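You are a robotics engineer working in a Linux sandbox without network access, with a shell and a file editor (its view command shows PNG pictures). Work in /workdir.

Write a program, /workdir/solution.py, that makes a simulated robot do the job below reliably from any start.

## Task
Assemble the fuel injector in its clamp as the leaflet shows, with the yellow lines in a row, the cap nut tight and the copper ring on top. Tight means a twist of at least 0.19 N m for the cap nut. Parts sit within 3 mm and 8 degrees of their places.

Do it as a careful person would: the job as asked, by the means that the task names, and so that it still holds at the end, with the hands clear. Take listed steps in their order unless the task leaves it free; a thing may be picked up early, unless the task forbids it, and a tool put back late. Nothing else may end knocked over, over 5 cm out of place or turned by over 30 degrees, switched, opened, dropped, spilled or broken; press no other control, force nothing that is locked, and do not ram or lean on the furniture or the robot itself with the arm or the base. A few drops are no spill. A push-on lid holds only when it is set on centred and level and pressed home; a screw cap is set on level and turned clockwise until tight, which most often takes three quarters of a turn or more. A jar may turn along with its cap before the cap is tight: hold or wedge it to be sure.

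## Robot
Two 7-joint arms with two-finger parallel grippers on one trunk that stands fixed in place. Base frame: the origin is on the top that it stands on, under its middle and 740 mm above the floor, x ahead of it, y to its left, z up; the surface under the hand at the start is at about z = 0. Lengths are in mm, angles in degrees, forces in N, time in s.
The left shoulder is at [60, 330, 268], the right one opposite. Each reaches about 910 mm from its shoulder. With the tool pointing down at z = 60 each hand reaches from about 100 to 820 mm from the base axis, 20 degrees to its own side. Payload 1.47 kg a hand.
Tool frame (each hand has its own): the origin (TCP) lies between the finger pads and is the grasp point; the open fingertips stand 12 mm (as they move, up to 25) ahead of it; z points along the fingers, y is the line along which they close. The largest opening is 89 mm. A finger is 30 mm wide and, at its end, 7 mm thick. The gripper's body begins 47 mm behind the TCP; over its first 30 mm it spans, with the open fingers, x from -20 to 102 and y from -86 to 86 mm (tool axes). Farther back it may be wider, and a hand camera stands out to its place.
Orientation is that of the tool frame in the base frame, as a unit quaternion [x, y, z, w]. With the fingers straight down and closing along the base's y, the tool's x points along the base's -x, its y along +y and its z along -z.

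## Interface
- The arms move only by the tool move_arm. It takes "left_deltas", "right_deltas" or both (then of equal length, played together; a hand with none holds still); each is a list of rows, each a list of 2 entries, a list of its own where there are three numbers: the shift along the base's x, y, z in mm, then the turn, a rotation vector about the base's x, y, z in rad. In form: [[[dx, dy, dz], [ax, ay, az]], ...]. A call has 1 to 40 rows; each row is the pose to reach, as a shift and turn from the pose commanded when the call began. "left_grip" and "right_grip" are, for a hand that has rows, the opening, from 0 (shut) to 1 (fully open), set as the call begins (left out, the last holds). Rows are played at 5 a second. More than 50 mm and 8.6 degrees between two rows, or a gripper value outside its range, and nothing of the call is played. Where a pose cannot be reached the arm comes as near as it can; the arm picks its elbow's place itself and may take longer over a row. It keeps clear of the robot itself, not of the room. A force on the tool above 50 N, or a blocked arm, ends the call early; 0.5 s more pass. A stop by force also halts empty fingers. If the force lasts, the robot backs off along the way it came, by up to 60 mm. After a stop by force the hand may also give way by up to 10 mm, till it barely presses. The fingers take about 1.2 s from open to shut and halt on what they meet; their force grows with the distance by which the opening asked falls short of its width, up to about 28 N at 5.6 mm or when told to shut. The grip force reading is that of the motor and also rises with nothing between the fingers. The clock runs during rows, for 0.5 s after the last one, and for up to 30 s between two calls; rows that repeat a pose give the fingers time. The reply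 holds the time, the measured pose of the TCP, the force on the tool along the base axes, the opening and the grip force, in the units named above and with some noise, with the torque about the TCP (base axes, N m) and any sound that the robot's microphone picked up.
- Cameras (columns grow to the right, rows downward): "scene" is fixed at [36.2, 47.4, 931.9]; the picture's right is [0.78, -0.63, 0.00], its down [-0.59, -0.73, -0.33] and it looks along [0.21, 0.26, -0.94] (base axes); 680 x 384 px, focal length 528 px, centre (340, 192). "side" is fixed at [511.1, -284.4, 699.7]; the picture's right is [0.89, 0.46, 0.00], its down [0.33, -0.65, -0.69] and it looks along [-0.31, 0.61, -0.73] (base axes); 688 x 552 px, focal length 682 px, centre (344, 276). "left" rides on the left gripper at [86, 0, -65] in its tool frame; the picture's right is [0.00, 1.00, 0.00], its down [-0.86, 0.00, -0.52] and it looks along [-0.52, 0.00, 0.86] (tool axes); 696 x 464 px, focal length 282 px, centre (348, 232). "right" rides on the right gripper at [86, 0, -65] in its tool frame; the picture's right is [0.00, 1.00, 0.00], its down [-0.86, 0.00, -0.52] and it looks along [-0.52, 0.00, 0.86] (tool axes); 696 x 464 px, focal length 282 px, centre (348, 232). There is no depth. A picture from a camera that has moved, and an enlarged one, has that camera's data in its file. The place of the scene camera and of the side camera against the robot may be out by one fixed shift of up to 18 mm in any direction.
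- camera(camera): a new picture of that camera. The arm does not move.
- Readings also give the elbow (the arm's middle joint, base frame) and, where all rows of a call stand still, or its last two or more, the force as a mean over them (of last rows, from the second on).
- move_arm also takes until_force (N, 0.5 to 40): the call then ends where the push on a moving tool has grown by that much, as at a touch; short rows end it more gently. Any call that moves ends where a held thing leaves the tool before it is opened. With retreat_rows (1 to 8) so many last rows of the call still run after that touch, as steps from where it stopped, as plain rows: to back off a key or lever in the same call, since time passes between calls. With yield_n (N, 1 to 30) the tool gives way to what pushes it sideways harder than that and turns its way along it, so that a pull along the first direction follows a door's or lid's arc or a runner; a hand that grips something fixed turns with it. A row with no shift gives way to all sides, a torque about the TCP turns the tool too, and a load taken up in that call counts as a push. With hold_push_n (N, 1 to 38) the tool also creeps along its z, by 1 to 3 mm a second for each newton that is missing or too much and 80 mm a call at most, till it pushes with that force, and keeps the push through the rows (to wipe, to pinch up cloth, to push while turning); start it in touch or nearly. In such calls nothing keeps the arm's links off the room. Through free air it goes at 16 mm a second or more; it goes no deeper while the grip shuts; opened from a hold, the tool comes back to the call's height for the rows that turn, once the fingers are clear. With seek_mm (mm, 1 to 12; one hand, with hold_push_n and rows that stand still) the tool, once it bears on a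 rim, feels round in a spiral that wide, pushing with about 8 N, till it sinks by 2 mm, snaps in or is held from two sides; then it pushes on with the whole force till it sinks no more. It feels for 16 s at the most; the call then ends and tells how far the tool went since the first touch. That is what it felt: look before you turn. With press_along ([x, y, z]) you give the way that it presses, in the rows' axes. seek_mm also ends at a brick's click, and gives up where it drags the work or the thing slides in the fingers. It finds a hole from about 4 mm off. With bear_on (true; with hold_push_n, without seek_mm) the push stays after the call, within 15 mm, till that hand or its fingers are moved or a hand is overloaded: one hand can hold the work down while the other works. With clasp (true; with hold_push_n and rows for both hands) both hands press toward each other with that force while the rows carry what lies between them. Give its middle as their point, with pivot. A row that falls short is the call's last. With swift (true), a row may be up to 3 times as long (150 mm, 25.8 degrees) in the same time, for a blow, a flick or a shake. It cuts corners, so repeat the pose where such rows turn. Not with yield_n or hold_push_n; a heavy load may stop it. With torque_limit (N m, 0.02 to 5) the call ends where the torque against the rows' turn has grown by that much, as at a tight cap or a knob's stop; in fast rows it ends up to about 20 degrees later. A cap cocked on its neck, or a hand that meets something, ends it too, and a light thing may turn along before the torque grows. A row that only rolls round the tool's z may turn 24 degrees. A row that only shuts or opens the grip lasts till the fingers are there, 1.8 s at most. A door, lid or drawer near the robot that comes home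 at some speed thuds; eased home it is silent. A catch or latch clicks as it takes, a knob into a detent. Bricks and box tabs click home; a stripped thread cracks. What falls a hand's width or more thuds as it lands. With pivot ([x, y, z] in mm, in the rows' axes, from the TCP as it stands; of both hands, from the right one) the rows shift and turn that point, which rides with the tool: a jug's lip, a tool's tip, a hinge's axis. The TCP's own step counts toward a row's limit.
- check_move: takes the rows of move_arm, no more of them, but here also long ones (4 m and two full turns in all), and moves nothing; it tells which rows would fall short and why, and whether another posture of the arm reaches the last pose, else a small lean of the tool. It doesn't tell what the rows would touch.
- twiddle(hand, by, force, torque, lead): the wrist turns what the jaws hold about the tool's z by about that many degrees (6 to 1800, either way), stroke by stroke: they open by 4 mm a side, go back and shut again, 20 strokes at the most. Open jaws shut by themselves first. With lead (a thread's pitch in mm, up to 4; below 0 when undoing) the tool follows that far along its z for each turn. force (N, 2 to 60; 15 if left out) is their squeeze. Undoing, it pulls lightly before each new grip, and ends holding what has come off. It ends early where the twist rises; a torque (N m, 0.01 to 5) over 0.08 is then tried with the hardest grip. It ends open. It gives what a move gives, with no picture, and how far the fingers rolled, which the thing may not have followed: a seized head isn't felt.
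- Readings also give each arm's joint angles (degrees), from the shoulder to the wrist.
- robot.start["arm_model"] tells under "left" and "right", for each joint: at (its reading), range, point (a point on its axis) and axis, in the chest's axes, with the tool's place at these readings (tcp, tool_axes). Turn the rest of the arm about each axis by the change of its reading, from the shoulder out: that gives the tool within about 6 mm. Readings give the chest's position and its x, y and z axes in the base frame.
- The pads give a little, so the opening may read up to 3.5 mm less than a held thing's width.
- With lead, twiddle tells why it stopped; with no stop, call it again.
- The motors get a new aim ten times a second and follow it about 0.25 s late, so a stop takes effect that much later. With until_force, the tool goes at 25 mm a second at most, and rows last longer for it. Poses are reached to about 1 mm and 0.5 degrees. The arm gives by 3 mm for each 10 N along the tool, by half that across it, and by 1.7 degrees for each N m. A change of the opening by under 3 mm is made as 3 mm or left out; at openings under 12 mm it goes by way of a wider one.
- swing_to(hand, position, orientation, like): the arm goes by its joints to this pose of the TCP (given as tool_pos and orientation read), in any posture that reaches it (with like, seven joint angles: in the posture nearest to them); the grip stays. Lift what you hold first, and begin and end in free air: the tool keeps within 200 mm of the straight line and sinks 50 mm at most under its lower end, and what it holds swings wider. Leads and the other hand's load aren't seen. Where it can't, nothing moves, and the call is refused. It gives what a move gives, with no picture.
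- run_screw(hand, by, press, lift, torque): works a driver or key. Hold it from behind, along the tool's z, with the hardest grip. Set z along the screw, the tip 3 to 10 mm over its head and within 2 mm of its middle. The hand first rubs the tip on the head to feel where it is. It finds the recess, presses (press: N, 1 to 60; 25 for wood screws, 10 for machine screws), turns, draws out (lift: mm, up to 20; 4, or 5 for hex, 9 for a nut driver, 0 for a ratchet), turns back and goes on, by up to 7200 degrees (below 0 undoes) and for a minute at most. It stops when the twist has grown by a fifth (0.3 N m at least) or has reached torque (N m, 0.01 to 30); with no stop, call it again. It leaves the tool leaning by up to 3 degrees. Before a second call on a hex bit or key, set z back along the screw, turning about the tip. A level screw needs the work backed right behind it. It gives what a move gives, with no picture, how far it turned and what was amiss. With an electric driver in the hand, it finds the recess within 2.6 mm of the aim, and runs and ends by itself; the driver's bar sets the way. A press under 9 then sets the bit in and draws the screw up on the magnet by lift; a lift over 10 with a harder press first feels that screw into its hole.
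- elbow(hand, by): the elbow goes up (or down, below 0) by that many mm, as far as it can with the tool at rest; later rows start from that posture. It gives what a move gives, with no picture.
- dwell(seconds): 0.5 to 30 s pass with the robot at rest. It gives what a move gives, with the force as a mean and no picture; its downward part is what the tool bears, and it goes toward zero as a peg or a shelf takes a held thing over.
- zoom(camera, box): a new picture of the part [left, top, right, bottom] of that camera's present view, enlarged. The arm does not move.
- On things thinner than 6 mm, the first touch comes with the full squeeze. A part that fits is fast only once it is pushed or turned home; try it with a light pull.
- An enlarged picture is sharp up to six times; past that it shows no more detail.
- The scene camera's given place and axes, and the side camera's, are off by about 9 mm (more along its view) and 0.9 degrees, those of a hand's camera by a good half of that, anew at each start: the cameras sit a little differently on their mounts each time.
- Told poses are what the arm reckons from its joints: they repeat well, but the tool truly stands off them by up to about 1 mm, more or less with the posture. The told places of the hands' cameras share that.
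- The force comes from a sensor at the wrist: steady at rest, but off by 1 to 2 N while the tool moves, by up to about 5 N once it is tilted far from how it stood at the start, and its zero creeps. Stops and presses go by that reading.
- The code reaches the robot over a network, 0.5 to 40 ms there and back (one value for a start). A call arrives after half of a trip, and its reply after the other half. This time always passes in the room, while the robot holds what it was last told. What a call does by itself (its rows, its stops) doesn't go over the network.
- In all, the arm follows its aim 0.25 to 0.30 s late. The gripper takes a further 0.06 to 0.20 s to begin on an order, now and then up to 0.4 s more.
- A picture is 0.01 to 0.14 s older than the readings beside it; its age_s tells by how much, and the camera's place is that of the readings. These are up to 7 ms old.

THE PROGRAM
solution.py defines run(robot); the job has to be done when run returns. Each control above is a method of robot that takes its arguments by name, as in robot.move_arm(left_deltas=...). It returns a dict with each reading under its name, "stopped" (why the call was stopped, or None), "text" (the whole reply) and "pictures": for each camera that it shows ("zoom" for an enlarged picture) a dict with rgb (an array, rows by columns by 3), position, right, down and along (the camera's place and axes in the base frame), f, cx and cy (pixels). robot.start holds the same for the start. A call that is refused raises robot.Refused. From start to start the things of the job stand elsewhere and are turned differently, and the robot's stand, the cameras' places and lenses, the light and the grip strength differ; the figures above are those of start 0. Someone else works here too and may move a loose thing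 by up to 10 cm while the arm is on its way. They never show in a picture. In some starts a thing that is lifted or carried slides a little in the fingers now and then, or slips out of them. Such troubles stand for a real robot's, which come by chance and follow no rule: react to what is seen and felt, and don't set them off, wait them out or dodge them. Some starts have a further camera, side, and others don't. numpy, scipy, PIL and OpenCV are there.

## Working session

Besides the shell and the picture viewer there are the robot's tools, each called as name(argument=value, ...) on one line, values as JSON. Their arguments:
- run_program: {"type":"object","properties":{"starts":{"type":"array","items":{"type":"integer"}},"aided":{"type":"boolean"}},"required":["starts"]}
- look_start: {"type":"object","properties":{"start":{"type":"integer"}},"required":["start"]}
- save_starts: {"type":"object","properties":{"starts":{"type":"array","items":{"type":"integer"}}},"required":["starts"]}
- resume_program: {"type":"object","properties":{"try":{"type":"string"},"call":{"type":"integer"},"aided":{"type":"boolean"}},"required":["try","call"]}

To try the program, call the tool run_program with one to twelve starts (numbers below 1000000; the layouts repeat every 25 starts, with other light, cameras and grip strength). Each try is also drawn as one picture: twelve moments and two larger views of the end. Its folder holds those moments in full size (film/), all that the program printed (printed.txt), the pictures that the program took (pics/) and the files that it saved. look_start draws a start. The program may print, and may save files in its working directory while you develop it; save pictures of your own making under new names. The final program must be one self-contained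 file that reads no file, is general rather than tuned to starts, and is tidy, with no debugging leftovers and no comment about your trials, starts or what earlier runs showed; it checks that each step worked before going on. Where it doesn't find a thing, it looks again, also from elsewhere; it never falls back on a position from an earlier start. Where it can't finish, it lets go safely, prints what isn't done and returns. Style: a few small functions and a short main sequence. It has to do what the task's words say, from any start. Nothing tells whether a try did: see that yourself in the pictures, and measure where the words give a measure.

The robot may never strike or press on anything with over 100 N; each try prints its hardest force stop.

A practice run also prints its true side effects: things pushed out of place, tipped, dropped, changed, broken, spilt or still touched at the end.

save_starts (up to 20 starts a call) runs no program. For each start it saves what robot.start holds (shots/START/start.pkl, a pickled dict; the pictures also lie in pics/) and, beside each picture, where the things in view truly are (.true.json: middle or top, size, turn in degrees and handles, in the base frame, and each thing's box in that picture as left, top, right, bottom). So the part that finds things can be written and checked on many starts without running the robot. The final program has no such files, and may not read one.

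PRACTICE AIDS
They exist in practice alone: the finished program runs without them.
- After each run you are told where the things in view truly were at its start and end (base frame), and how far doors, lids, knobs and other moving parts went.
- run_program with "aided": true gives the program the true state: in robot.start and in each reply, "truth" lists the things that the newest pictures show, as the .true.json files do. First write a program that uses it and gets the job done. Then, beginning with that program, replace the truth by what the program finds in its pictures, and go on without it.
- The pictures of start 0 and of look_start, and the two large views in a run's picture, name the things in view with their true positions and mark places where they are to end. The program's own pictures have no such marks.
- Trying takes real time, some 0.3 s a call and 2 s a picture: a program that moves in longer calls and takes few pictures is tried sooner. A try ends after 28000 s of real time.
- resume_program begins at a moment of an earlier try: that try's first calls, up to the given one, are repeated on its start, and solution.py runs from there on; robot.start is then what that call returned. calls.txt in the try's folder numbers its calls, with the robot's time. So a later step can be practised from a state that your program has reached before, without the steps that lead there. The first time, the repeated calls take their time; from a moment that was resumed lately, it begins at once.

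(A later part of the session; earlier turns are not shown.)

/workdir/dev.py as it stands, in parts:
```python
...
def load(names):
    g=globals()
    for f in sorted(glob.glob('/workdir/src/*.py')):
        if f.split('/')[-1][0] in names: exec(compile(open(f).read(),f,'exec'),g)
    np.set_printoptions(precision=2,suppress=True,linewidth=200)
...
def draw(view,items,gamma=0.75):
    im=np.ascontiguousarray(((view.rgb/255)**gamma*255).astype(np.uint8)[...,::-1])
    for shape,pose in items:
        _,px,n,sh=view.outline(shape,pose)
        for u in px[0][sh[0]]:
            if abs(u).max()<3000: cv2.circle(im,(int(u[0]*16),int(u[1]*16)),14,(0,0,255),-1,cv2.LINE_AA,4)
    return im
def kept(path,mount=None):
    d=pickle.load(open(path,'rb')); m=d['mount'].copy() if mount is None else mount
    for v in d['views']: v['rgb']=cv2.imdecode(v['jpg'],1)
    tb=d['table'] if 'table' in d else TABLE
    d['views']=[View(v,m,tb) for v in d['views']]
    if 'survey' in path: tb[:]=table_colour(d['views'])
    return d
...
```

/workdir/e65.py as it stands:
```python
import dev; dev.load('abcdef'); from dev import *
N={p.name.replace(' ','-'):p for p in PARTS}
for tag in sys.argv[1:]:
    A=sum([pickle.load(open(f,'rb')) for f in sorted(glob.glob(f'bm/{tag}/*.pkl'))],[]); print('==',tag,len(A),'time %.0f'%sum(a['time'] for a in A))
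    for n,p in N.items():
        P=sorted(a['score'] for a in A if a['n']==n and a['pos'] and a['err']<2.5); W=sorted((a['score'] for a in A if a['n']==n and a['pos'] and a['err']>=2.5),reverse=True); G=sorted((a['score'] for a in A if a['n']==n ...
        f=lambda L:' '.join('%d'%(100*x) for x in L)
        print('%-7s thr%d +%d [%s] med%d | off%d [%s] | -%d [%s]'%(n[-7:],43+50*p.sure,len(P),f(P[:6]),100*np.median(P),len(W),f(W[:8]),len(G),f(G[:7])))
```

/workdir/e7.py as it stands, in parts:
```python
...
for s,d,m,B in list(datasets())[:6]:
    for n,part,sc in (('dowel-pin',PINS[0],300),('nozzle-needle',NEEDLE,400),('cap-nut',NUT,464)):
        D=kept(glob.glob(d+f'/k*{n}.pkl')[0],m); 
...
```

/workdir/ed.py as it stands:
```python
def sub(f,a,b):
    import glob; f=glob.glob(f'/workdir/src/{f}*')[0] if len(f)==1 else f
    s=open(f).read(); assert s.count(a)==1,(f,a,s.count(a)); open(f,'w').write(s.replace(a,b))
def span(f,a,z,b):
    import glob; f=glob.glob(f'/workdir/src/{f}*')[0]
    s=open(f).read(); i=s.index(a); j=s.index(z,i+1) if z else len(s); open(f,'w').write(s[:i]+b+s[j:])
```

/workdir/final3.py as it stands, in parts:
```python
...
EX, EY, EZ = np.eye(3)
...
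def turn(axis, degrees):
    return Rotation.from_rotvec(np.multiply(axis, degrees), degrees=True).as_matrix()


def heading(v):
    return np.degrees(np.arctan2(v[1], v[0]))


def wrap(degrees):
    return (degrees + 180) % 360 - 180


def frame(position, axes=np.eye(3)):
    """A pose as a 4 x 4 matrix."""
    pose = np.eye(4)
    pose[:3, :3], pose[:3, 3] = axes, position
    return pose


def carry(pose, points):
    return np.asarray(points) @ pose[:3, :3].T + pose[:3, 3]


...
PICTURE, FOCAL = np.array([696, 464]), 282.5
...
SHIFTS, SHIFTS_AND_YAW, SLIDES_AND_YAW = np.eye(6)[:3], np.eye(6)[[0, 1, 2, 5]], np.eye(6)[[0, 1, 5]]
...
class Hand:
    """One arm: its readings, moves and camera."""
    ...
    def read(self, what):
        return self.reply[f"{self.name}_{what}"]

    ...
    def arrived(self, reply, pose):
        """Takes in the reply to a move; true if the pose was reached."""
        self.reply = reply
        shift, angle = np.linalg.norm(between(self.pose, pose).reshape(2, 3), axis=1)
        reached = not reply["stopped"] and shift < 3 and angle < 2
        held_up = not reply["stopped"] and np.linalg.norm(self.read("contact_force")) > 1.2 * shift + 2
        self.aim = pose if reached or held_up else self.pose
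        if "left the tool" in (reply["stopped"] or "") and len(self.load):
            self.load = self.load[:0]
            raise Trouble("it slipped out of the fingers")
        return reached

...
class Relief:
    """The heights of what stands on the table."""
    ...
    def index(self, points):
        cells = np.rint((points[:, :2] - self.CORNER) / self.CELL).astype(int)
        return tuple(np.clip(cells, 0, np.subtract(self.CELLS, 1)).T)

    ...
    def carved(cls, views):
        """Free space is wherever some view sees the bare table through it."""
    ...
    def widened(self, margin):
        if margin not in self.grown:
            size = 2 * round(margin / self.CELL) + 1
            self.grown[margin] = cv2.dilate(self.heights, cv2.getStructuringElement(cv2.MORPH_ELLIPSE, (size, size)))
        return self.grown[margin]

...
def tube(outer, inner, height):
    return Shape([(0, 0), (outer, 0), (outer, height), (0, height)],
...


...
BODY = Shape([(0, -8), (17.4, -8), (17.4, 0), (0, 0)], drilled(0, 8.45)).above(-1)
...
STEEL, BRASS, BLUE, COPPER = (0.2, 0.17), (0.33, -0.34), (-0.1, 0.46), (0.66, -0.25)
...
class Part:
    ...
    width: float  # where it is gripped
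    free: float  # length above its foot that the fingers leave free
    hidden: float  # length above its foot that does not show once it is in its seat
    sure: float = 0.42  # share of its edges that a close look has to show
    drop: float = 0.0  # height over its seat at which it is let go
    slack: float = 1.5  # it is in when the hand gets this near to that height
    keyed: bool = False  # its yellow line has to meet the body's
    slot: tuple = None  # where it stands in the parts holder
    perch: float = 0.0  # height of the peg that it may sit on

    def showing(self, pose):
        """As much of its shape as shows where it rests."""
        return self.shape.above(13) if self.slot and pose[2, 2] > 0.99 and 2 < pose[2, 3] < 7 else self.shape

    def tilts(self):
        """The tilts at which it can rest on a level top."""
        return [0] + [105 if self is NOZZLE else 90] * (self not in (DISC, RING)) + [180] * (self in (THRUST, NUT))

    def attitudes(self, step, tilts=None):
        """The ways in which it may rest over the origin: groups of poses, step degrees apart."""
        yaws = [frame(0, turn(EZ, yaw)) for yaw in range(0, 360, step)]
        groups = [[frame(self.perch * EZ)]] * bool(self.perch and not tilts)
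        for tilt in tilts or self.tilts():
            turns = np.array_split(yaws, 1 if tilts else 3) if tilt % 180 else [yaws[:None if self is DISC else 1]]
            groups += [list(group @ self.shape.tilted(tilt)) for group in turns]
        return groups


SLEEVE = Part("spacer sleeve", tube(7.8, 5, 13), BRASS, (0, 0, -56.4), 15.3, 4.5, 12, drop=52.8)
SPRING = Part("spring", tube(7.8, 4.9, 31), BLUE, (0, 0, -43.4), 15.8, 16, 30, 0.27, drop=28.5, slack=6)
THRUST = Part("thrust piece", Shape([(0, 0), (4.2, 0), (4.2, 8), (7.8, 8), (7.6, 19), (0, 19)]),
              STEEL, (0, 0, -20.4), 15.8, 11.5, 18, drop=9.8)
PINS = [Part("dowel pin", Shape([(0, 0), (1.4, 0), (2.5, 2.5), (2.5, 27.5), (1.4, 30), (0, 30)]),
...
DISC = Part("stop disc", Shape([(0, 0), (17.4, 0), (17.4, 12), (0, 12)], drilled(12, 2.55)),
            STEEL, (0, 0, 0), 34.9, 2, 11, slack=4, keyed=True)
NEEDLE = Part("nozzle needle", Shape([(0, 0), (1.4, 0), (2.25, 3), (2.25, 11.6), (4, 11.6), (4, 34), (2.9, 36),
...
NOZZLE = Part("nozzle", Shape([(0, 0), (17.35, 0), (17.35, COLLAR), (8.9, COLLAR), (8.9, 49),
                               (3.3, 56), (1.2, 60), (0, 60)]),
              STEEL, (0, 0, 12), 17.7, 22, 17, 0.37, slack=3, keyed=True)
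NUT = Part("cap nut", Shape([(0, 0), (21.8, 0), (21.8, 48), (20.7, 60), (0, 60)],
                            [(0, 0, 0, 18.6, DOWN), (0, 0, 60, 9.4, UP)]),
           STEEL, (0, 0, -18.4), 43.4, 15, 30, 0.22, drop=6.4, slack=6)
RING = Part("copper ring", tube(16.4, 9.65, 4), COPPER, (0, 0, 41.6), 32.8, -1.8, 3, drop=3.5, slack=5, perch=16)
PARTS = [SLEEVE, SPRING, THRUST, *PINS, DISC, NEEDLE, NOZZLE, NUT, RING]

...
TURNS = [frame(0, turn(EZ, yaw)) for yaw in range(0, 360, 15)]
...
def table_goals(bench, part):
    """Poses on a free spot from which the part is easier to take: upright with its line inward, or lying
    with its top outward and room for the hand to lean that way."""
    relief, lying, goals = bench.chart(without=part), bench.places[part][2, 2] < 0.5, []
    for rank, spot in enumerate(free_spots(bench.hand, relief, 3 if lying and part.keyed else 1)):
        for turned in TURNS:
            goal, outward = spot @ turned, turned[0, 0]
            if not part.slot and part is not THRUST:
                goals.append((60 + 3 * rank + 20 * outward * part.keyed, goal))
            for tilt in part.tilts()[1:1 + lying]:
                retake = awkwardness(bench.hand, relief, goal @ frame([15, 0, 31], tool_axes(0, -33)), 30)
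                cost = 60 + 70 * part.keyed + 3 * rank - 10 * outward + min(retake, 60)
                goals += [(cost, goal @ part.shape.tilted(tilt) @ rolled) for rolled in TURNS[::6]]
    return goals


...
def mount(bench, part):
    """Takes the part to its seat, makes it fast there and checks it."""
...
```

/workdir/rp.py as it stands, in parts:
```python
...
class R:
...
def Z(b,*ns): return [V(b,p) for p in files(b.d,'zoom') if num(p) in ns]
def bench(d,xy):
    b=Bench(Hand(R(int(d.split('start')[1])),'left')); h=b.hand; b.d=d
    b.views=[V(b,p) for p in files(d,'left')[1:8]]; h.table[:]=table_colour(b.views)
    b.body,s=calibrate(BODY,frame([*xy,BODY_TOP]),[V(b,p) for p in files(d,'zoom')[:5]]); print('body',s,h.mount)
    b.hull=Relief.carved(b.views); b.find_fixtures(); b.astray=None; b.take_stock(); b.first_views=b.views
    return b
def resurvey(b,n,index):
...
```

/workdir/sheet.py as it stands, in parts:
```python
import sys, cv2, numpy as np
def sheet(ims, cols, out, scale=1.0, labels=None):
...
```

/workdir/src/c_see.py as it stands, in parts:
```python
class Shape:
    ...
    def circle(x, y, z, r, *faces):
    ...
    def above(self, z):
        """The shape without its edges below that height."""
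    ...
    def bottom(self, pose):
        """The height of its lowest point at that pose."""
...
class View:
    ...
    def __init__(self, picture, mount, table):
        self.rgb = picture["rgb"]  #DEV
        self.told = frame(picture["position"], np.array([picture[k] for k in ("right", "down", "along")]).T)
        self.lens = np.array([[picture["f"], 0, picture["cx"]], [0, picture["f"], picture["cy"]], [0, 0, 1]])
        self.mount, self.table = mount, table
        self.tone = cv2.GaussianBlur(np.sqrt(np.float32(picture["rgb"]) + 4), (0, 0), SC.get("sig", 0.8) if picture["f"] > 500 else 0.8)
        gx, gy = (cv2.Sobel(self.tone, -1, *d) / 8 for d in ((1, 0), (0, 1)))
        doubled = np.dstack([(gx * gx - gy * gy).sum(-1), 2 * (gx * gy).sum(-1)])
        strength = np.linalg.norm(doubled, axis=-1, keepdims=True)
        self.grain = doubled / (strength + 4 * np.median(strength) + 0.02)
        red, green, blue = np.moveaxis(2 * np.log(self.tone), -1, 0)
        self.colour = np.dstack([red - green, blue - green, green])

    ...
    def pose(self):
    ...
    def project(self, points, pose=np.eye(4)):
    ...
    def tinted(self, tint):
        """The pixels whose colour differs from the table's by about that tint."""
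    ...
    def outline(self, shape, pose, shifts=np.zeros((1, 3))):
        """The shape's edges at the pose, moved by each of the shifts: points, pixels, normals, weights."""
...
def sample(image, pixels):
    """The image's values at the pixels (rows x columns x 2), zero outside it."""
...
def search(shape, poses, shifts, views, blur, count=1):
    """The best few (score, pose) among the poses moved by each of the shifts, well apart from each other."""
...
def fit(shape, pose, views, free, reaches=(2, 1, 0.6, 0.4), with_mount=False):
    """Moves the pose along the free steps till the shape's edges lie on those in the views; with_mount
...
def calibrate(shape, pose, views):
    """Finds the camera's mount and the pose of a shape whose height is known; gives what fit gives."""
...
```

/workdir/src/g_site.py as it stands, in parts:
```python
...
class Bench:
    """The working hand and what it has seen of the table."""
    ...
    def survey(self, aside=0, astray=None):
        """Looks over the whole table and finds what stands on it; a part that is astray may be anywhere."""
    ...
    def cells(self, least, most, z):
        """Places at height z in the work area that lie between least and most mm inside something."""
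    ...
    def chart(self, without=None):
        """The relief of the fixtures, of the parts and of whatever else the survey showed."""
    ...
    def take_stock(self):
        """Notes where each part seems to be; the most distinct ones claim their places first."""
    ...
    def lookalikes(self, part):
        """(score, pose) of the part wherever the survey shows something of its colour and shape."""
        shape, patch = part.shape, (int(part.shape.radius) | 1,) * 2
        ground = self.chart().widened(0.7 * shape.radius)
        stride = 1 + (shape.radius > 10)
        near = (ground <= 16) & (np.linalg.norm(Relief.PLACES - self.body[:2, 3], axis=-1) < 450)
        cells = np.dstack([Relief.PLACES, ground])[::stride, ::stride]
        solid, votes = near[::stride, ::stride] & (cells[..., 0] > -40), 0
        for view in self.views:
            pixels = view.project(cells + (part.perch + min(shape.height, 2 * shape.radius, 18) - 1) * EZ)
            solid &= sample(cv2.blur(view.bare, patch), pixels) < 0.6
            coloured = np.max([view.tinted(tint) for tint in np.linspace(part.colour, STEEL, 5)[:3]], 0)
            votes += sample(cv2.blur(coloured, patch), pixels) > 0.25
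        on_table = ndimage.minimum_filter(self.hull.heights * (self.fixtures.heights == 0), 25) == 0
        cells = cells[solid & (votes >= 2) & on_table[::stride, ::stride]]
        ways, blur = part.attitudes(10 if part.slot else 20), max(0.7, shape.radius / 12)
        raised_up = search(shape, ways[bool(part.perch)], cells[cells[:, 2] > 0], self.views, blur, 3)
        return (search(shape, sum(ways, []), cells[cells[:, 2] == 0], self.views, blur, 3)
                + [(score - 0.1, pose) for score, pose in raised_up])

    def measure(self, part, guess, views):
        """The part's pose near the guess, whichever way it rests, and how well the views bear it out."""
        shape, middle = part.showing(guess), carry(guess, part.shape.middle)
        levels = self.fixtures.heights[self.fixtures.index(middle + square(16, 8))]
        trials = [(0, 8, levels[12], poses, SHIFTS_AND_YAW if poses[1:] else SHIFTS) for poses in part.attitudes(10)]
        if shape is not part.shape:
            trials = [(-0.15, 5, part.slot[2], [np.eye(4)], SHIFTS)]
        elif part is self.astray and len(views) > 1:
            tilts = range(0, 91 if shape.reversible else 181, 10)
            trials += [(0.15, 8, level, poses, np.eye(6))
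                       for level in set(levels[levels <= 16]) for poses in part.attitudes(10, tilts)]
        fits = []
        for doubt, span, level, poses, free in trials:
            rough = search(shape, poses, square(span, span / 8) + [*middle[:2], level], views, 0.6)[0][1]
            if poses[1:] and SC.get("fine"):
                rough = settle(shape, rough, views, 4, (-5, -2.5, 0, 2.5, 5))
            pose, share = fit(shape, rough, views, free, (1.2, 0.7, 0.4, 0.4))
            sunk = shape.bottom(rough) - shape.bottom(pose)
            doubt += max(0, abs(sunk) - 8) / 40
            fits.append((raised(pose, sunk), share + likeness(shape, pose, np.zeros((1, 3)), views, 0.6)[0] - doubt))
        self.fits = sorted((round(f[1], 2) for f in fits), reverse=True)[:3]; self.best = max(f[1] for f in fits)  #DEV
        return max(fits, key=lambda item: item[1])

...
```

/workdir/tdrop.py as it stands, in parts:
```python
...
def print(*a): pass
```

```bash
cd /workdir && cat > e66.py <<'E'
import dev; dev.load('abcdefg'); from dev import *
N={p.name.replace(' ','-'):p for p in PARTS}
A=sum([pickle.load(open(f,'rb')) for f in sorted(glob.glob(f'bm/v1/*.pkl'))],[])
def crop(a):
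    part=N[a['n']]; out=[]
    for v in kept(a['f'])['views'][:2]:
        im=draw(v,[]); 
        for u in v.outline(part.shape,a['pose'])[1][0][::3]: cv2.circle(im,(int(u[0]),int(u[1])),1,(0,0,255),-1)
        u=v.project(carry(a['pose'],part.shape.middle)); out.append(cv2.resize(cv2.getRectSubPix(im,(300,300),(float(u[0]),float(u[1]))),(155,155),interpolation=cv2.INTER_AREA))
    return np.hstack(out)
thin=[a for a in A if a['n'] in('dowel-pin','nozzle-needle')]
G=sorted((a for a in thin if not a['pos']),key=lambda a:-a['score'])[:10]+sorted((a for a in A if a['n']=='copper-ring' and not a['pos']),key=lambda a:-a['score'])[:2]+sorted((a for a in thin if a['pos']),key=lambda a:a['score'])[:8]+[a for a in A if a['pos'] and a['err']>2.5 and a not in thin[:0] and a['n'] not in('nozzle-needle',)]
sheet([crop(a) for a in G],4,'v/a.png',1,['%s%s %d %s'%('+-'[not a['pos']],a['n'][-4:],100*a['score'],a['f'][14:22]) for a in G])
E
python e66.py
```

```text
(no output)
```

View /workdir/v/a.png

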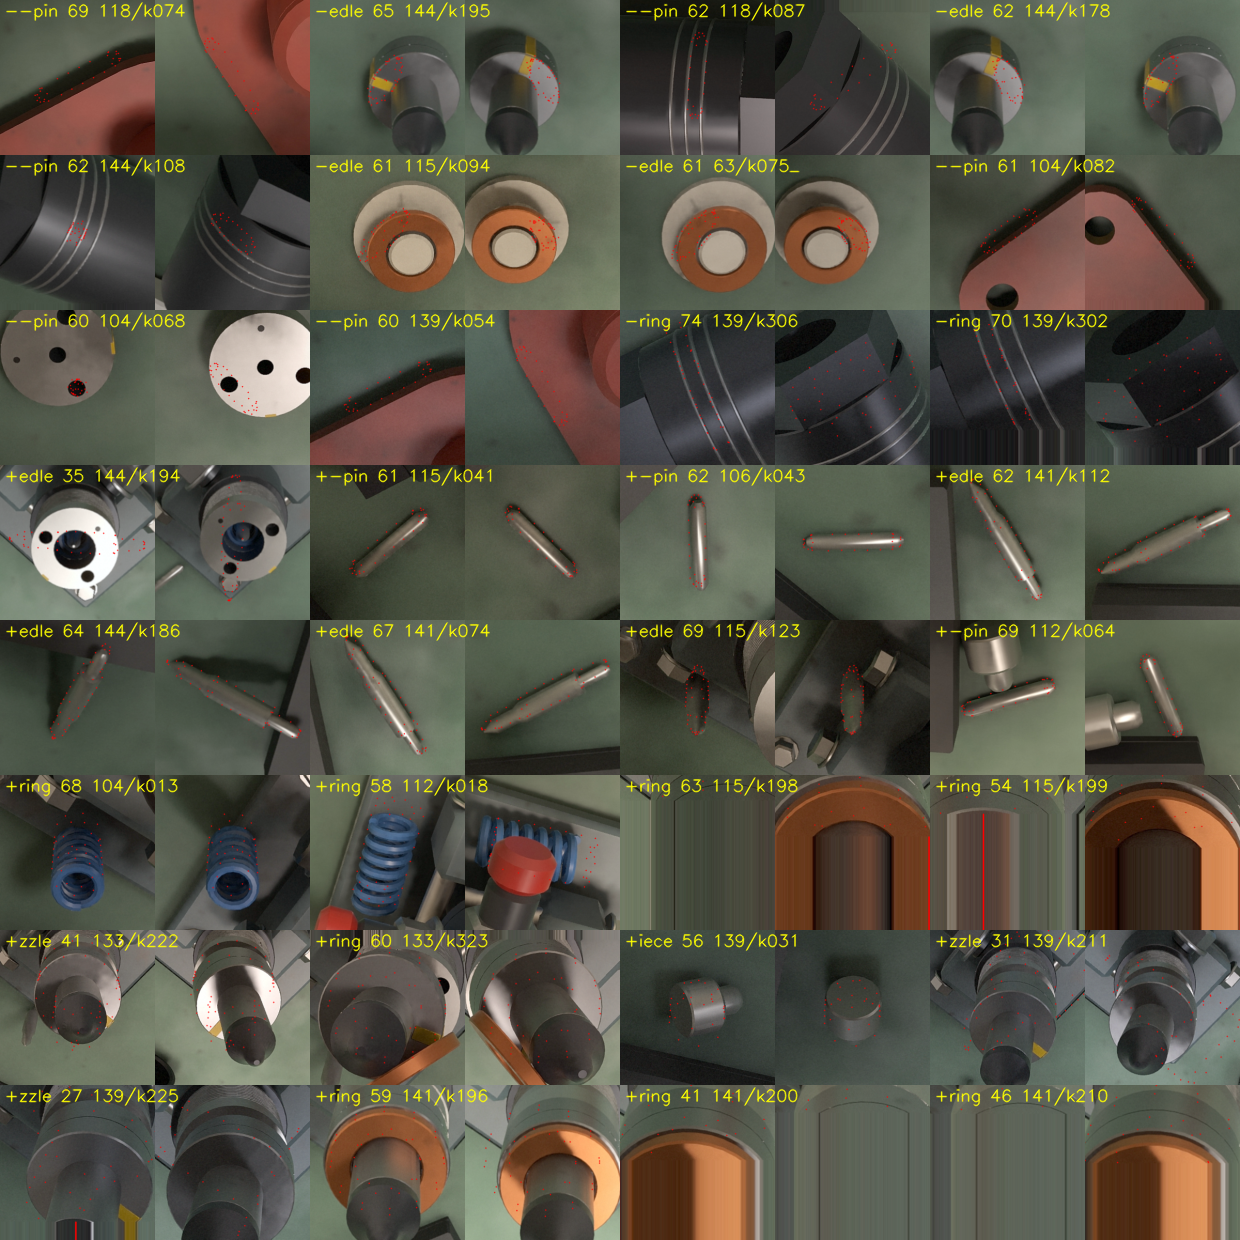

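```bash
cd /workdir && grep -h -B3 "TROUBLE.*slipped" runs/0*/log.txt | grep "TROUBLE\|STOP\|gripped" | tr -s ' ' | sed 's/it slipped out of the fingers//; s/the held thing left the tool//; s/\[[^]]*\] \[[^]]*\] \([0-9]*\)$/\1/' | cut -c1-140; ls bm/v2 | wc -l
```

```text
 STOP 528 swing_to stopped (left hand): ; the commanded pose is now the measured one
TROUBLE copper ring  [ 1.3 185.4 246.5 1. -26.4 -0.3] 0.0 T249 302 9 t25 y-30 528
 STOP 259 swing_to stopped (left hand): ; the commanded pose is now the measured one
TROUBLE dowel pin  [ 3.1 296.7 89.6 -3.3 -0.1 0.1] 0.0 T355 346 19 t2 y-92;323 177 105 t2 y-100 259
 gripped 44.4 379
 STOP 382 move_arm stopped in row 2 (left hand): ; the commanded pose is now the measured one
TROUBLE cap nut  [-39.9 302.7 77.3 -22.4 18.1 0.2] 24.8 T303 118 22 t90 y-151 382
 STOP 316 swing_to stopped (left hand): ; the commanded pose is now the measured one
TROUBLE stop disc  [ -3.7 195.9 136.7 -3. -17.8 0.4] 0.0 T231 330 6 t0 y-154 316
 STOP 444 swing_to stopped (left hand): ; the commanded pose is now the measured one
TROUBLE nozzle  [-23.4 248.2 176.9 33.6 -3.8 0.8] 0.0 T403 166 15 t102 y-69 444
 STOP 403 move_arm stopped in row 1 (left hand): ; the commanded pose is now the measured one
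TROUBLE dowel pin  [ 17.7 265.3 71.3 -2.5 -0.1 0.2] 0.0 T313 411 19 t0 y-131;387 223 105 t1 y-151 403
 STOP 455 move_arm stopped in row 1 (left hand): ; the commanded pose is now the measured one
TROUBLE dowel pin  [ 18.1 274.1 71.5 11.8 -0.1 0. ] 0.0 T313 411 19 t1 y-142 455
 STOP 575 swing_to stopped (left hand): ; the commanded pose is now the measured one
TROUBLE stop disc  [-13.7 393. 201.2 -1.1 -0.1 0.2] 6.7 T563 317 11 t161 y119 575
 gripped 4.8 1056
 STOP 1061 swing_to stopped (left hand): ; the commanded pose is now the measured one
TROUBLE dowel pin  [-26.9 511.8 166.6 60.6 61.8 -12.8] 0.0 T193 348 19 t0 y-75;482 137 3 t90 y142 1061
 STOP 2031 swing_to stopped (left hand): ; the commanded pose is now the measured one
TROUBLE nozzle  [-25. 304.3 246.1 -68.6 0.3 0.5] 0.0 T509 189 36 t51 y-90 2031
 STOP 2397 swing_to stopped (left hand): ; the commanded pose is now the measured one
TROUBLE copper ring  [-26.2 318.3 250.8 1. 1.2 -0.2] 0.0 T311 -6 4 t5 y-137 2397
 STOP 2452 swing_to stopped (left hand): ; the commanded pose is now the measured one
TROUBLE copper ring  [-25.5 292.9 245.7 -13.9 1.1 -0.1] 0.0 T102 97 16 t110 y175 2452
 STOP 1694 swing_to stopped (left hand): ; the commanded pose is now the measured one
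TROUBLE nozzle  [-12.3 321.2 266.1 3.8 -15.8 0.2] 0.0 T298 205 32 t1 y-67 1694
 STOP 975 move_arm stopped in row 5 (left hand): ; the commanded pose is now the measured one
TROUBLE dowel pin  [ 52.5 216.3 63.3 77.2 -0. 0.1] 0.0 T202 491 18 t90 y39;297 317 105 t2 y-71 975
 STOP 1462 swing_to stopped (left hand): ; the commanded pose is now the measured one
TROUBLE cap nut  [-13.8 265.7 213.7 -39.4 2.1 -35.2] 20.3 T391 83 30 t0 y-170 1462
 gripped 4.9 746
 STOP 748 move_arm stopped in row 3 (left hand): ; the commanded pose is now the measured one
TROUBLE dowel pin  [ 19.8 206.7 71.5 70.2 -9. 0.1] 0.0 T253 386 25 t2 y-46 748
 STOP 959 move_arm stopped in row 1 (left hand): ; the commanded pose is now the measured one
TROUBLE dowel pin  [ 25.3 209.3 70.3 94.8 8.9 -0. ] 0.0 T250 418 15 t0 y-74;280 325 105 t2 y-143 959
 gripped 32.5 2316
 STOP 2319 move_arm stopped in row 2 (left hand): ; the commanded pose is now the measured one
TROUBLE copper ring  [-15.2 290. 72.1 -60. -0.1 0.2] 0.0 T336 258 2 t180 y1 2319
 STOP 2388 move_arm stopped in row 3 (left hand): ; the commanded pose is now the measured one
TROUBLE copper ring  [ 1.8 223.2 185.8 36.2 0.4 0.5] 0.0 T286 331 150 t180 y113 2388
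 gripped 34.3 2442
 STOP 2444 move_arm stopped in row 3 (left hand): ; the commanded pose is now the measured one
TROUBLE copper ring  [ 30.5 160.7 61.1 -32. -19.1 -0.7] 18.5 T286 331 150 t180 y113 2444
 STOP 2464 swing_to stopped (left hand): ; the commanded pose is now the measured one
TROUBLE nozzle  [ 10.4 416.8 91.7 -84.2 -33.7 14.6] 0.0 T460 401 14 t106 y171 2464
 STOP 2595 swing_to stopped (left hand): ; the commanded pose is now the measured one
TROUBLE nozzle  [-36.9 342.5 188.4 1.6 0.7 -0.3] 0.0 T312 2 14 t105 y139 2595
 STOP 3666 swing_to stopped (left hand): ; the commanded pose is now the measured one
TROUBLE nozzle  [-40.8 428.5 128.4 35.7 -34.8 33. ] 0.0 T437 128 15 t101 y76 3666
10
```

```bash
cd /workdir && while [ ! -f /tmp/bash_jobs.1000/8975a2e2baf2/rc ]; do sleep 10; done; python e65.py v2; cat > e60.py <<'E'
from rp import *
b=bench('061_start3019',(289,314)); resurvey(b,681,7)
for sig in (0.8,1.3,1.8):
  SC.update(sig=sig,fine=1)
  for ns in ((662,666),(706,710),(782,786)):
    vs=Z(b,*ns); pose,sc=b.measure(NOZZLE,b.guesses[NOZZLE][0],vs); print(sig,ns,carry(pose,NOZZLE.shape.middle),pose[:3,2],round(sc,2))
E
python e60.py
```

```text
== v2 454 time 2282
-sleeve thr64 +2 [130 131] med130 | off0 [] | -1 [52]
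spring  thr56 +17 [69 70 71 72 73 75] med86 | off2 [72 53] | -3 [88 80 54]
t-piece thr64 +60 [43 75 77 78 79 80] med112 | off1 [66] | -2 [124 57]
wel-pin thr60 +65 [58 61 61 68 71 72] med107 | off0 [] | -43 [69 66 65 64 62 62 62]
op-disc thr64 +2 [136 138] med137 | off0 [] | -0 []
-needle thr60 +59 [63 68 70 70 73 74] med108 | off1 [39] | -20 [64 63 63 62 62 61 60]
nozzle  thr61 +78 [68 71 80 89 90 90] med107 | off3 [44 32 29] | -3 [57 57 57]
cap-nut thr54 +72 [71 71 74 76 77 77] med94 | off0 [] | -2 [105 96]
Still running in the background as job /tmp/bash_jobs.1000/0ed6fc69954a (pid 10740).
numpy/_core/fromnumeric.py:3860: RuntimeWarning: Mean of empty slice.
  return _methods._mean(a, axis=axis, dtype=dtype,
numpy/_core/_methods.py:144: RuntimeWarning: invalid value encountered in scalar divide
  ret = ret.dtype.type(ret / rcount)
Traceback (most recent call last):
  File "/workdir/e65.py", line 8, in <module>
    print('%-7s thr%d +%d [%s] med%d | off%d [%s] | -%d [%s]'%(n[-7:],43+50*p.sure,len(P),f(P[:6]),100*np.median(P),len(W),f(W[:8]),len(G),f(G[:7])))
          ~~~~~~~~~~~~~~~~~~~~~~~~~~~~~~~~~~~~~~~~~~~~~~~~~~~^~~~~~~~~~~~~~~~~~~~~~~~~~~~~~~~~~~~~~~~~~~~~~~~~~~~~~~~~~~~~~~~~~~~~~~~~~~~~~~~~~~~~~~
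ValueError: cannot convert float NaN to integer
```

```bash
cd /workdir && while [ ! -f /tmp/bash_jobs.1000/0ed6fc69954a/rc ]; do sleep 5; done; tail -9 /tmp/bash_jobs.1000/0ed6fc69954a/stdout; python - <<'E'
import pickle,glob,numpy as np
L=lambda t:{a['f']:a for f in glob.glob(f'bm/{t}/*.pkl') for a in pickle.load(open(f,'rb'))}
O,A,B=L('v0'),L('v1'),L('v2')
for n in ('dowel-pin','nozzle-needle','nozzle','thrust-piece','cap-nut'):
    print(n,[ '%.2f/%.2f'%(np.mean([A[f]['score'] for f in F]),np.mean([B[f]['score'] for f in F])) for lo,hi in((0,.0025),(.0025,.005),(.005,.008),(.008,1)) for F in [[f for f in B if f in A and B[f]['n']==n and B[f]['pos'] and lo<B[f]['noise']<=hi]] if F])
print([(f[5:24],round(O[f]['score'],2),round(A[f]['score'],2),A[f]['t']['tilt'],A[f]['astray']) for f in A if A[f]['pos'] and A[f]['score']<O[f]['score']-.1])
E
```

```text
0.8 (662, 666) [178.99 654.29  13.76] [ 0.88  0.41 -0.26] 0.61
0.8 (706, 710) [178.97 654.53  13.76] [ 0.88  0.41 -0.26] 0.64
0.8 (782, 786) [179.05 654.46  13.76] [ 0.88  0.4  -0.26] 0.53
1.3 (662, 666) [179.02 654.31  13.76] [ 0.88  0.41 -0.26] 0.7
1.3 (706, 710) [178.99 654.51  13.76] [ 0.88  0.41 -0.26] 0.77
1.3 (782, 786) [179.07 654.47  13.76] [ 0.88  0.4  -0.26] 0.7
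1.8 (662, 666) [179.05 654.35  13.76] [ 0.88  0.41 -0.26] 0.75
1.8 (706, 710) [178.95 654.44  13.76] [ 0.88  0.41 -0.26] 0.79
1.8 (782, 786) [179.06 654.44  13.76] [ 0.88  0.4  -0.26] 0.76
dowel-pin ['1.03/1.02', '1.01/1.01', '1.07/1.13', '0.98/1.02']
nozzle-needle ['0.99/1.01', '0.96/0.98', '1.00/1.05', '0.87/0.92']
nozzle ['1.08/1.09', '1.06/1.07', '0.94/0.98', '0.73/0.76']
thrust-piece ['1.05/1.06', '1.01/1.05', '1.06/1.10', '0.95/1.03']
cap-nut ['0.92/0.96', '0.91/0.95', '0.87/0.96', '0.81/0.84']
[]
```

```bash
cd /workdir && cat > e67.py <<'E'
import dev; dev.load('abcdefg'); from dev import *
sig=float(sys.argv[1]); SC['sig']=sig; out=[]
F=[f for f in sorted(glob.glob('runs/0[346]*/k*_set.pkl')) if f[5:8]>='037']
for f in F:
    k=pickle.load(open(f,'rb'))
    if 'part' not in k or 'body' not in k: continue
    part=PARTS[k['part']]
    if part.name not in k['truth']: continue
    k=kept(f); views=k['views']; seat=k['body']@frame(part.seat); shape=part.shape; top=carry(seat,2*shape.middle)
    pose, share = fit(shape.above(part.hidden), seat, views, SHIFTS[:len(views) + 1], (1.5, 0.8, 0.5))
    face = top + 0.82 * shape.radius * np.array([turn(EZ,y) for y in range(0,360,15)])[:, :3, 0]
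    colour = np.median([sample(view.colour, view.project(face)[None]) for view in views], (0, 1, 2)) - k['table']
    beneath = BLUE if part is THRUST else STEEL; tint = np.subtract(part.colour, beneath)
    ev=share / part.sure * ((colour[:2] - beneath - 0.3 * tint) @ tint >= 0 and np.linalg.norm(pose - seat) < 3)
    prev=sorted(glob.glob(f[:f.rindex('/')]+'/k*.pkl')); prev=prev[prev.index(f)-1]
    d=min(np.linalg.norm(t['centre']-carry(seat,shape.middle)) for t in k['truth'][part.name])
    out.append((part.name,d<4,'held' in prev,ev,f))
print('sig',sig)
for n in dict.fromkeys(p.name for p in PARTS):
    P=sorted(o[3] for o in out if o[0]==n and o[1]); G=sorted((o[3] for o in out if o[0]==n and not o[1] and not o[2]),reverse=True)
    print('%-7s +%d %s | -%d %s'%(n[-7:],len(P),' '.join('%.2f'%x for x in P[:5]),len(G),' '.join('%.2f'%x for x in G[:8])))
B=[]
for f in sorted(glob.glob('runs/04[01]*/k*_body.pkl')):
    k=kept(f); L=[l for l in open(f[:f.rindex('/')]+'/log.txt').read().split('\n') if l.startswith('body [')][-1][6:].replace(']',' ').split(); k['views'][0].mount[:]=0
    p,s=calibrate(BODY,frame([float(x) for x in L[:3]]),k['views']); B.append('%.2f(%.1f %.1f %.1f)'%(s,p[0,3]-float(L[0]),p[1,3]-float(L[1]),wrap(heading(p[:3,0])-float(L[3]))))
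print(*B)
E
time ./par e67.py 0.8 1.3
```

```text
sig 1.3
 sleeve +37 0.96 1.75 1.81 1.81 1.83 | -19 0.00 0.00 0.00 0.00 0.00 0.00 0.00 0.00
spring +38 1.61 1.63 1.64 1.64 1.66 | -25 0.00 0.00 0.00 0.00 0.00 0.00 0.00 0.00
t piece +36 1.82 1.99 2.00 2.01 2.02 | -51 1.01 0.94 0.94 0.93 0.88 0.88 0.88 0.88
wel pin +63 1.00 1.24 1.25 1.26 1.30 | -117 0.71 0.54 0.52 0.52 0.51 0.50 0.49 0.49
op disc +34 1.44 1.54 1.60 1.66 1.69 | -52 0.38 0.35 0.34 0.34 0.34 0.34 0.34 0.33
 needle +31 1.23 1.25 1.32 1.34 1.35 | -65 0.37 0.35 0.35 0.33 0.33 0.33 0.30 0.30
nozzle +30 1.60 1.61 1.63 1.66 1.68 | -73 0.67 0.56 0.51 0.40 0.37 0.35 0.31 0.30
cap nut +31 1.27 1.30 1.31 1.31 1.32 | -45 1.09 1.03 1.00 0.62 0.55 0.44 0.43 0.41
er ring +38 0.00 0.00 0.00 0.00 0.00 | -54 0.70 0.43 0.41 0.36 0.33 0.00 0.00 0.00
0.92-0.0 0.0 -0.0 0.91-0.0 -0.0 0.0 0.88-0.0 -0.0 -0.0 0.930.0 0.0 0.0 0.930.0 -0.0 0.0 0.83-0.0 0.0 0.0 0.93-0.0 -0.0 -0.0 0.970.0 0.0 0.0 0.95-0.0 0.0 0.0 0.970.0 0.0 -0.0 0.97-0.0 0.0 -0.0 0.95-0.0 -0.0 0.0 0.960.0 0.0 -0.0 0.96-0.0 0.0 -0.0 0.960.0 0.0 -0.0 0.980.0 0.0 0.0
sig 0.8
 sleeve +37 0.96 1.81 1.84 1.85 1.91 | -19 0.00 0.00 0.00 0.00 0.00 0.00 0.00 0.00
spring +38 1.53 1.54 1.59 1.65 1.70 | -25 0.00 0.00 0.00 0.00 0.00 0.00 0.00 0.00
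t piece +36 1.80 1.91 1.92 1.95 1.97 | -51 1.03 1.01 0.97 0.95 0.93 0.89 0.89 0.88
wel pin +63 0.99 1.29 1.37 1.41 1.43 | -117 0.70 0.54 0.54 0.53 0.52 0.52 0.52 0.51
op disc +34 1.45 1.58 1.62 1.63 1.74 | -52 0.38 0.35 0.34 0.34 0.34 0.34 0.34 0.34
 needle +31 1.31 1.33 1.37 1.40 1.40 | -65 0.37 0.34 0.33 0.33 0.33 0.32 0.32 0.29
nozzle +30 1.68 1.75 1.79 1.80 1.81 | -73 0.84 0.79 0.65 0.57 0.37 0.33 0.33 0.31
cap nut +31 1.19 1.25 1.26 1.41 1.41 | -45 1.09 1.09 1.03 0.57 0.46 0.46 0.42 0.40
er ring +38 0.00 0.00 0.00 0.00 0.00 | -54 0.41 0.39 0.36 0.00 0.00 0.00 0.00 0.00
0.94-0.0 0.0 0.0 0.900.0 -0.0 -0.0 0.89-0.0 0.0 0.0 0.930.0 0.0 0.0 0.920.0 -0.0 0.0 0.83-0.0 0.0 -0.0 0.92-0.0 -0.0 0.0 0.970.0 0.0 -0.0 0.96-0.0 0.0 0.0 0.980.0 0.0 -0.0 0.97-0.0 0.0 0.0 0.95-0.0 -0.0 0.0 0.950.0 0.0 0.0 0.95-0.0 0.0 -0.0 0.940.0 0.0 0.0 0.980.0 0.0 0.0
real	2m15.250s
user	4m25.992s
sys	0m1.532s
```

```bash
cd /workdir && python - <<'E'
from ed import *
s=open('e67.py').read(); s=s[:s.index("print('sig'")].replace("if part.name not in k['truth']: continue","if part.name not in k['truth'] or part not in(SLEEVE,SPRING,THRUST,RING): continue").replace("ev,f))","ev,f,(colour[:2]-beneath)@tint/(tint@tint),share))")
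s+='''
for n in (SLEEVE,SPRING,THRUST,RING):
    n=n.name; P=sorted(o[5] for o in out if o[0]==n and o[1]); G=sorted((o[5] for o in out if o[0]==n and not o[1] and not o[2]),reverse=True)
    print('%-7s +%d %s | -%d %s'%(n[-7:],len(P),' '.join('%.2f'%x for x in P[:5]),len(G),' '.join('%.2f'%x for x in G[:8])))
print([(o[4][5:23],round(o[6],2)) for o in out if o[1] and o[3]<1.05])
'''
open('e68.py','w').write(s)
E
python e68.py 1.3
```

```text
 sleeve +37 1.17 1.38 1.39 1.39 1.42 | -19 -0.07 -0.07 -0.07 -0.08 -0.08 -0.08 -0.09 -0.09
spring  +38 0.67 0.68 0.71 0.73 0.74 | -25 -1.38 -1.48 -1.48 -1.49 -1.49 -1.50 -1.52 -1.52
t piece +36 1.05 1.05 1.07 1.07 1.07 | -51 1.04 1.03 1.00 0.96 0.95 0.88 0.78 0.67
er ring +38 0.10 0.10 0.11 0.12 0.13 | -54 0.97 0.34 0.32 0.31 0.30 0.29 0.28 0.28
[('040_start75/k007_s', 0.4), ('060_start133/k320_', 0.07), ('060_start133/k321_', 0.09), ('060_start133/k325_', 0.09), ('060_start133/k330_', 0.1), ('060_start133/k333_', 0.1), ('060_start133/k339_', 0.11), ('060_start133/k343_', 0.08), ('060_start133/k349_', 0.1), ('060_start133/k352_', 0.08)]
```

```bash
cd /workdir && python - <<'E'
from ed import *
sub('c','self.tone = cv2.GaussianBlur(np.sqrt(np.float32(picture["rgb"]) + 4), (0, 0), SC.get("sig", 0.8) if picture["f"] > 500 else 0.8)',
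 'enlarged = picture["f"] > 1.8 * FOCAL\n        self.tone = cv2.GaussianBlur(np.sqrt(np.float32(picture["rgb"]) + 4), (0, 0), 1.3 if enlarged else 0.8)')
sub('g','if poses[1:] and SC.get("fine"):','if poses[1:]:')
sub('i','''    beneath = BLUE if part is THRUST else STEEL
''','''    beneath = STEEL
    if part is THRUST:
        beneath, share = BLUE, share - 0.2  # the rim of the empty bore looks a little like it
''')
sub('f','''    perch: float = 0.0  # height of the peg that it may sit on
''','''    perch: float = 0.0  # height of the peg that it may sit on
    tilts: tuple = (0, 90)  # at which it can rest on a level top
''')
span('f','    def tilts(self):','    def attitudes','')
sub('f','tilts or self.tilts()','tilts or self.tilts')
sub('h','part.tilts()[1:1 + lying]','part.tilts[1:1 + lying]')
sub('f','18, drop=9.8)','18, drop=9.8, tilts=(0, 90, 62, 180))')
sub('f','slack=4, keyed=True)','slack=4, keyed=True, tilts=(0,))')
sub('f','slack=3, keyed=True)','slack=3, keyed=True, tilts=(0, 105))')
sub('f','drop=6.4, slack=6)','drop=6.4, slack=6, tilts=(0, 90, 180))')
sub('f','RING = Part("copper ring", tube(16.4, 9.65, 4), COPPER, (0, 0, 41.6), 32.8, -1.8, 3, drop=3.5, slack=5, perch=16)','RING = Part("copper ring", tube(16.4, 9.65, 4),\n            COPPER, (0, 0, 41.6), 32.8, -1.8, 3, drop=3.5, slack=5, perch=16, tilts=(0,))')
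sub('g','''        raised_up = search(shape, ways[bool(part.perch)], cells[cells[:, 2] > 0], self.views, blur, 3)
        return (search(shape, sum(ways, []), cells[cells[:, 2] == 0], self.views, blur, 3)''','''        raised_up = search(shape, ways[bool(part.perch)], cells[cells[:, 2] > 0], self.views, blur, 8)
        return (search(shape, sum(ways, []), cells[cells[:, 2] == 0], self.views, blur, 12)''')
E
cat > e69.py <<'E'
# dumps lookalike candidates of first surveys
from rp import *
import os; os.makedirs('bm/first',exist_ok=True)
C=[]; _l=Bench.lookalikes
def spy(s,part):
    r=_l(s,part); C.append((part,r)); return r
Bench.lookalikes=spy
for d in sys.argv[1:]:
    d=d[5:]; n=int(d.split('start')[1]); T={t['name']:t for t in sum(pickle.load(open(f'v/site{n%25}.pkl','rb'))['T'].values(),[])}; C.clear()
    if n>=1000: b=bench(d,pickle.load(open(f'v/site{n%25}.pkl','rb'))['body'][:2,3])
    else:
        D=pickle.load(open(f'bm/{d}.pkl','rb')); b=Bench(Hand(R(0),'left')); b.views=kept(sorted(glob.glob(f'runs/{d}/k*survey.pkl'))[0],D['mount'])['views']
        b.hull=Relief.carved(b.views); b.body=D['body']; b.holder=D['holder']; b.fixtures=Relief(D['fixtures']); b.astray=None; b.take_stock()
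    out=[]
    for part,r in C:
        rows=[]
        for s,p in r:
            m=carry(p,part.shape.middle); size=max(part.shape.radius,part.shape.height/2)
            ring=[np.mean(b.hull.heights[b.hull.index(m+(size+g)*np.array(TURNS)[:,:3,0])]==0) for g in (5,12,20)]
            rows.append([s,part.shape.bottom(p)-part.perch>3,*ring,np.linalg.norm((m-T[part.name]['centre'])[:2]),*m])
        out.append((part.name,np.array(rows)))
    pickle.dump(out,open(f'bm/first/{d}.pkl','wb'))
E
time ./par e69.py $(ls -d runs/045_* runs/046_* runs/051_* runs/061_* runs/037_* runs/04[012]_* runs/060_*) | grep -v "^body" | tail
```

```text
Still running in the background as job /tmp/bash_jobs.1000/26014a014705 (pid 10992).
```

```bash
cd /workdir && cat /tmp/bash_jobs.1000/26014a014705/std* | tail -8; cat > e70.py <<'E'
import pickle,glob,numpy as np
D=[(f[-8:-4],n,r) for f in sorted(glob.glob('bm/first/*.pkl')) for n,r in pickle.load(open(f,'rb'))]; print(len(D))
def ranks(w,raised,col):
    out=[]
    for f,n,r in D:
        if not len(r): out.append((99,f,n)); continue
        s=r[:,0]+raised*r[:,1]+w*r[:,col]; o=np.argsort(-s); k=np.nonzero(r[o,5]<8)[0]; out.append((k[0] if len(k) else 99,f,n))
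    return out
for w,raised,col in [(0,0,2),(0.1,0,2),(0.2,0,2),(0.2,0.1,2),(0.3,0.1,2),(0.1,0,3),(0.2,0.1,3),(0.3,0.1,3),(0.3,0.2,3),(0.2,0.1,4)]:
    R=ranks(w,raised,col); print(w,raised,col,' '.join('%s:%s:%d'%(f,n[-4:],k) for k,f,n in R if k))
E
python e70.py
```

```text
real	19m5.931s
user	36m10.909s
sys	0m9.930s
427
0 0 2 rt72:zzle:1 rt72:disc:99 3016:iece:99
0.1 0 2 rt72:zzle:1 rt72:disc:99 3016:iece:99
0.2 0 2 rt72:zzle:1 rt72:disc:99 rt88:eeve:1 3016:iece:99
0.2 0.1 2 rt72:zzle:1 rt72:disc:99 rt96:iece:1 3016:iece:99
0.3 0.1 2 rt72:zzle:1 rt72:disc:99 rt88:eeve:1 rt96:iece:1 3016:iece:99
0.1 0 3 rt72:zzle:1 rt72:disc:99 3016:iece:99
0.2 0.1 3 rt72:zzle:1 rt72:disc:99 rt96:iece:1 3016:iece:99 3020:iece:1
0.3 0.1 3 rt72:zzle:1 rt72:disc:99 rt88:eeve:2 rt89:iece:1 rt96:iece:1 1009:eeve:1 3014:iece:1 3016:iece:99 3020:iece:1
0.3 0.2 3 rt72:zzle:1 rt72:disc:99 rt89:iece:1 rt90:iece:1 rt94:iece:1 rt95:iece:1 rt96:iece:1 t115:iece:1 t124:iece:1 1009:iece:1 2000:iece:1 2006:iece:1 3014:iece:1 3015:iece:1 3016:iece:99 3019:iece:1 3020:iece:1
0.2 0.1 4 rt72:zzle:1 rt72:disc:99 rt77:zzle:1 rt96:iece:1 3016:iece:99 3020:iece:1
```

```bash
cd /workdir && cat > e61.py <<'E'
from rp import *
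d='061_start3016'; self=b=bench(d,(393,234)); part=THRUST; del b.places[THRUST]
shape, patch = part.shape, (int(part.shape.radius) | 1,) * 2
i,j=(k[0] for k in b.hull.index(np.array([[512,90,0.]]))); W=np.s_[i-3:i+4,j-3:j+4]
print(self.chart().widened(0.7 * shape.radius)[W]); print(b.fixtures.heights[i-5:i+25,j])
cells=np.dstack([Relief.PLACES,0*b.hull.heights])[W]; votes=0
for view in self.views:
    pixels = view.project(cells + (part.perch + min(shape.height, 2 * shape.radius, 18) - 1) * EZ)
    coloured = np.max([view.tinted(tint) for tint in np.linspace(part.colour, STEEL, 5)[:3]], 0)
    print(sample(cv2.blur(view.bare, patch), pixels)[3], sample(cv2.blur(coloured, patch), pixels)[3])
print(ndimage.minimum_filter(self.hull.heights * (self.fixtures.heights == 0), 25)[i,j])
cv2.imwrite('v/a.png',np.hstack([np.clip(r.heights[100:550,150:620]*2.5+30*(r.heights[100:550,150:620]>0),0,255) for r in (b.hull,b.fixtures)]).astype(np.uint8))
E
python e61.py
```

```text
body 0.8886548277901823 [ 2.41 -0.46  6.4  -0.1  -0.37  0.19]
[[0. 0. 0. 0. 0. 0. 0.]
 [0. 0. 0. 0. 0. 0. 0.]
 [0. 0. 0. 0. 0. 0. 0.]
 [0. 0. 0. 0. 0. 0. 0.]
 [0. 0. 0. 0. 0. 0. 0.]
 [0. 0. 0. 0. 0. 0. 0.]
 [0. 0. 0. 0. 0. 0. 0.]]
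[ 0.    0.    0.    0.    0.    0.    0.    0.    0.    0.    0.    0.    0.    0.    0.    0.    0.    0.    0.    0.    0.    0.    8.22  8.22  8.22 16.44 16.44 16.44 24.66 24.66]
[0. 0. 0. 0. 0. 0. 0.] [0. 0. 0. 0. 0. 0. 0.]
[0.13 0.29 0.45 0.6  0.74 0.87 0.96] [0.89 0.72 0.55 0.4  0.26 0.13 0.04]
[0.01 0.01 0.07 0.23 0.45 0.66 0.82] [1.   0.99 0.93 0.79 0.58 0.37 0.19]
[0.17 0.01 0.   0.01 0.06 0.24 0.45] [0.95 1.   1.   1.   0.98 0.84 0.63]
[0.34 0.08 0.   0.   0.   0.06 0.25] [0.72 0.94 1.   1.   1.   0.98 0.84]
[0.46 0.25 0.07 0.01 0.01 0.08 0.27] [0.56 0.77 0.94 0.99 1.   0.97 0.79]
[0.48 0.24 0.06 0.   0.   0.   0.08] [0.56 0.8  0.94 1.   1.   1.   0.94]
0.0
```

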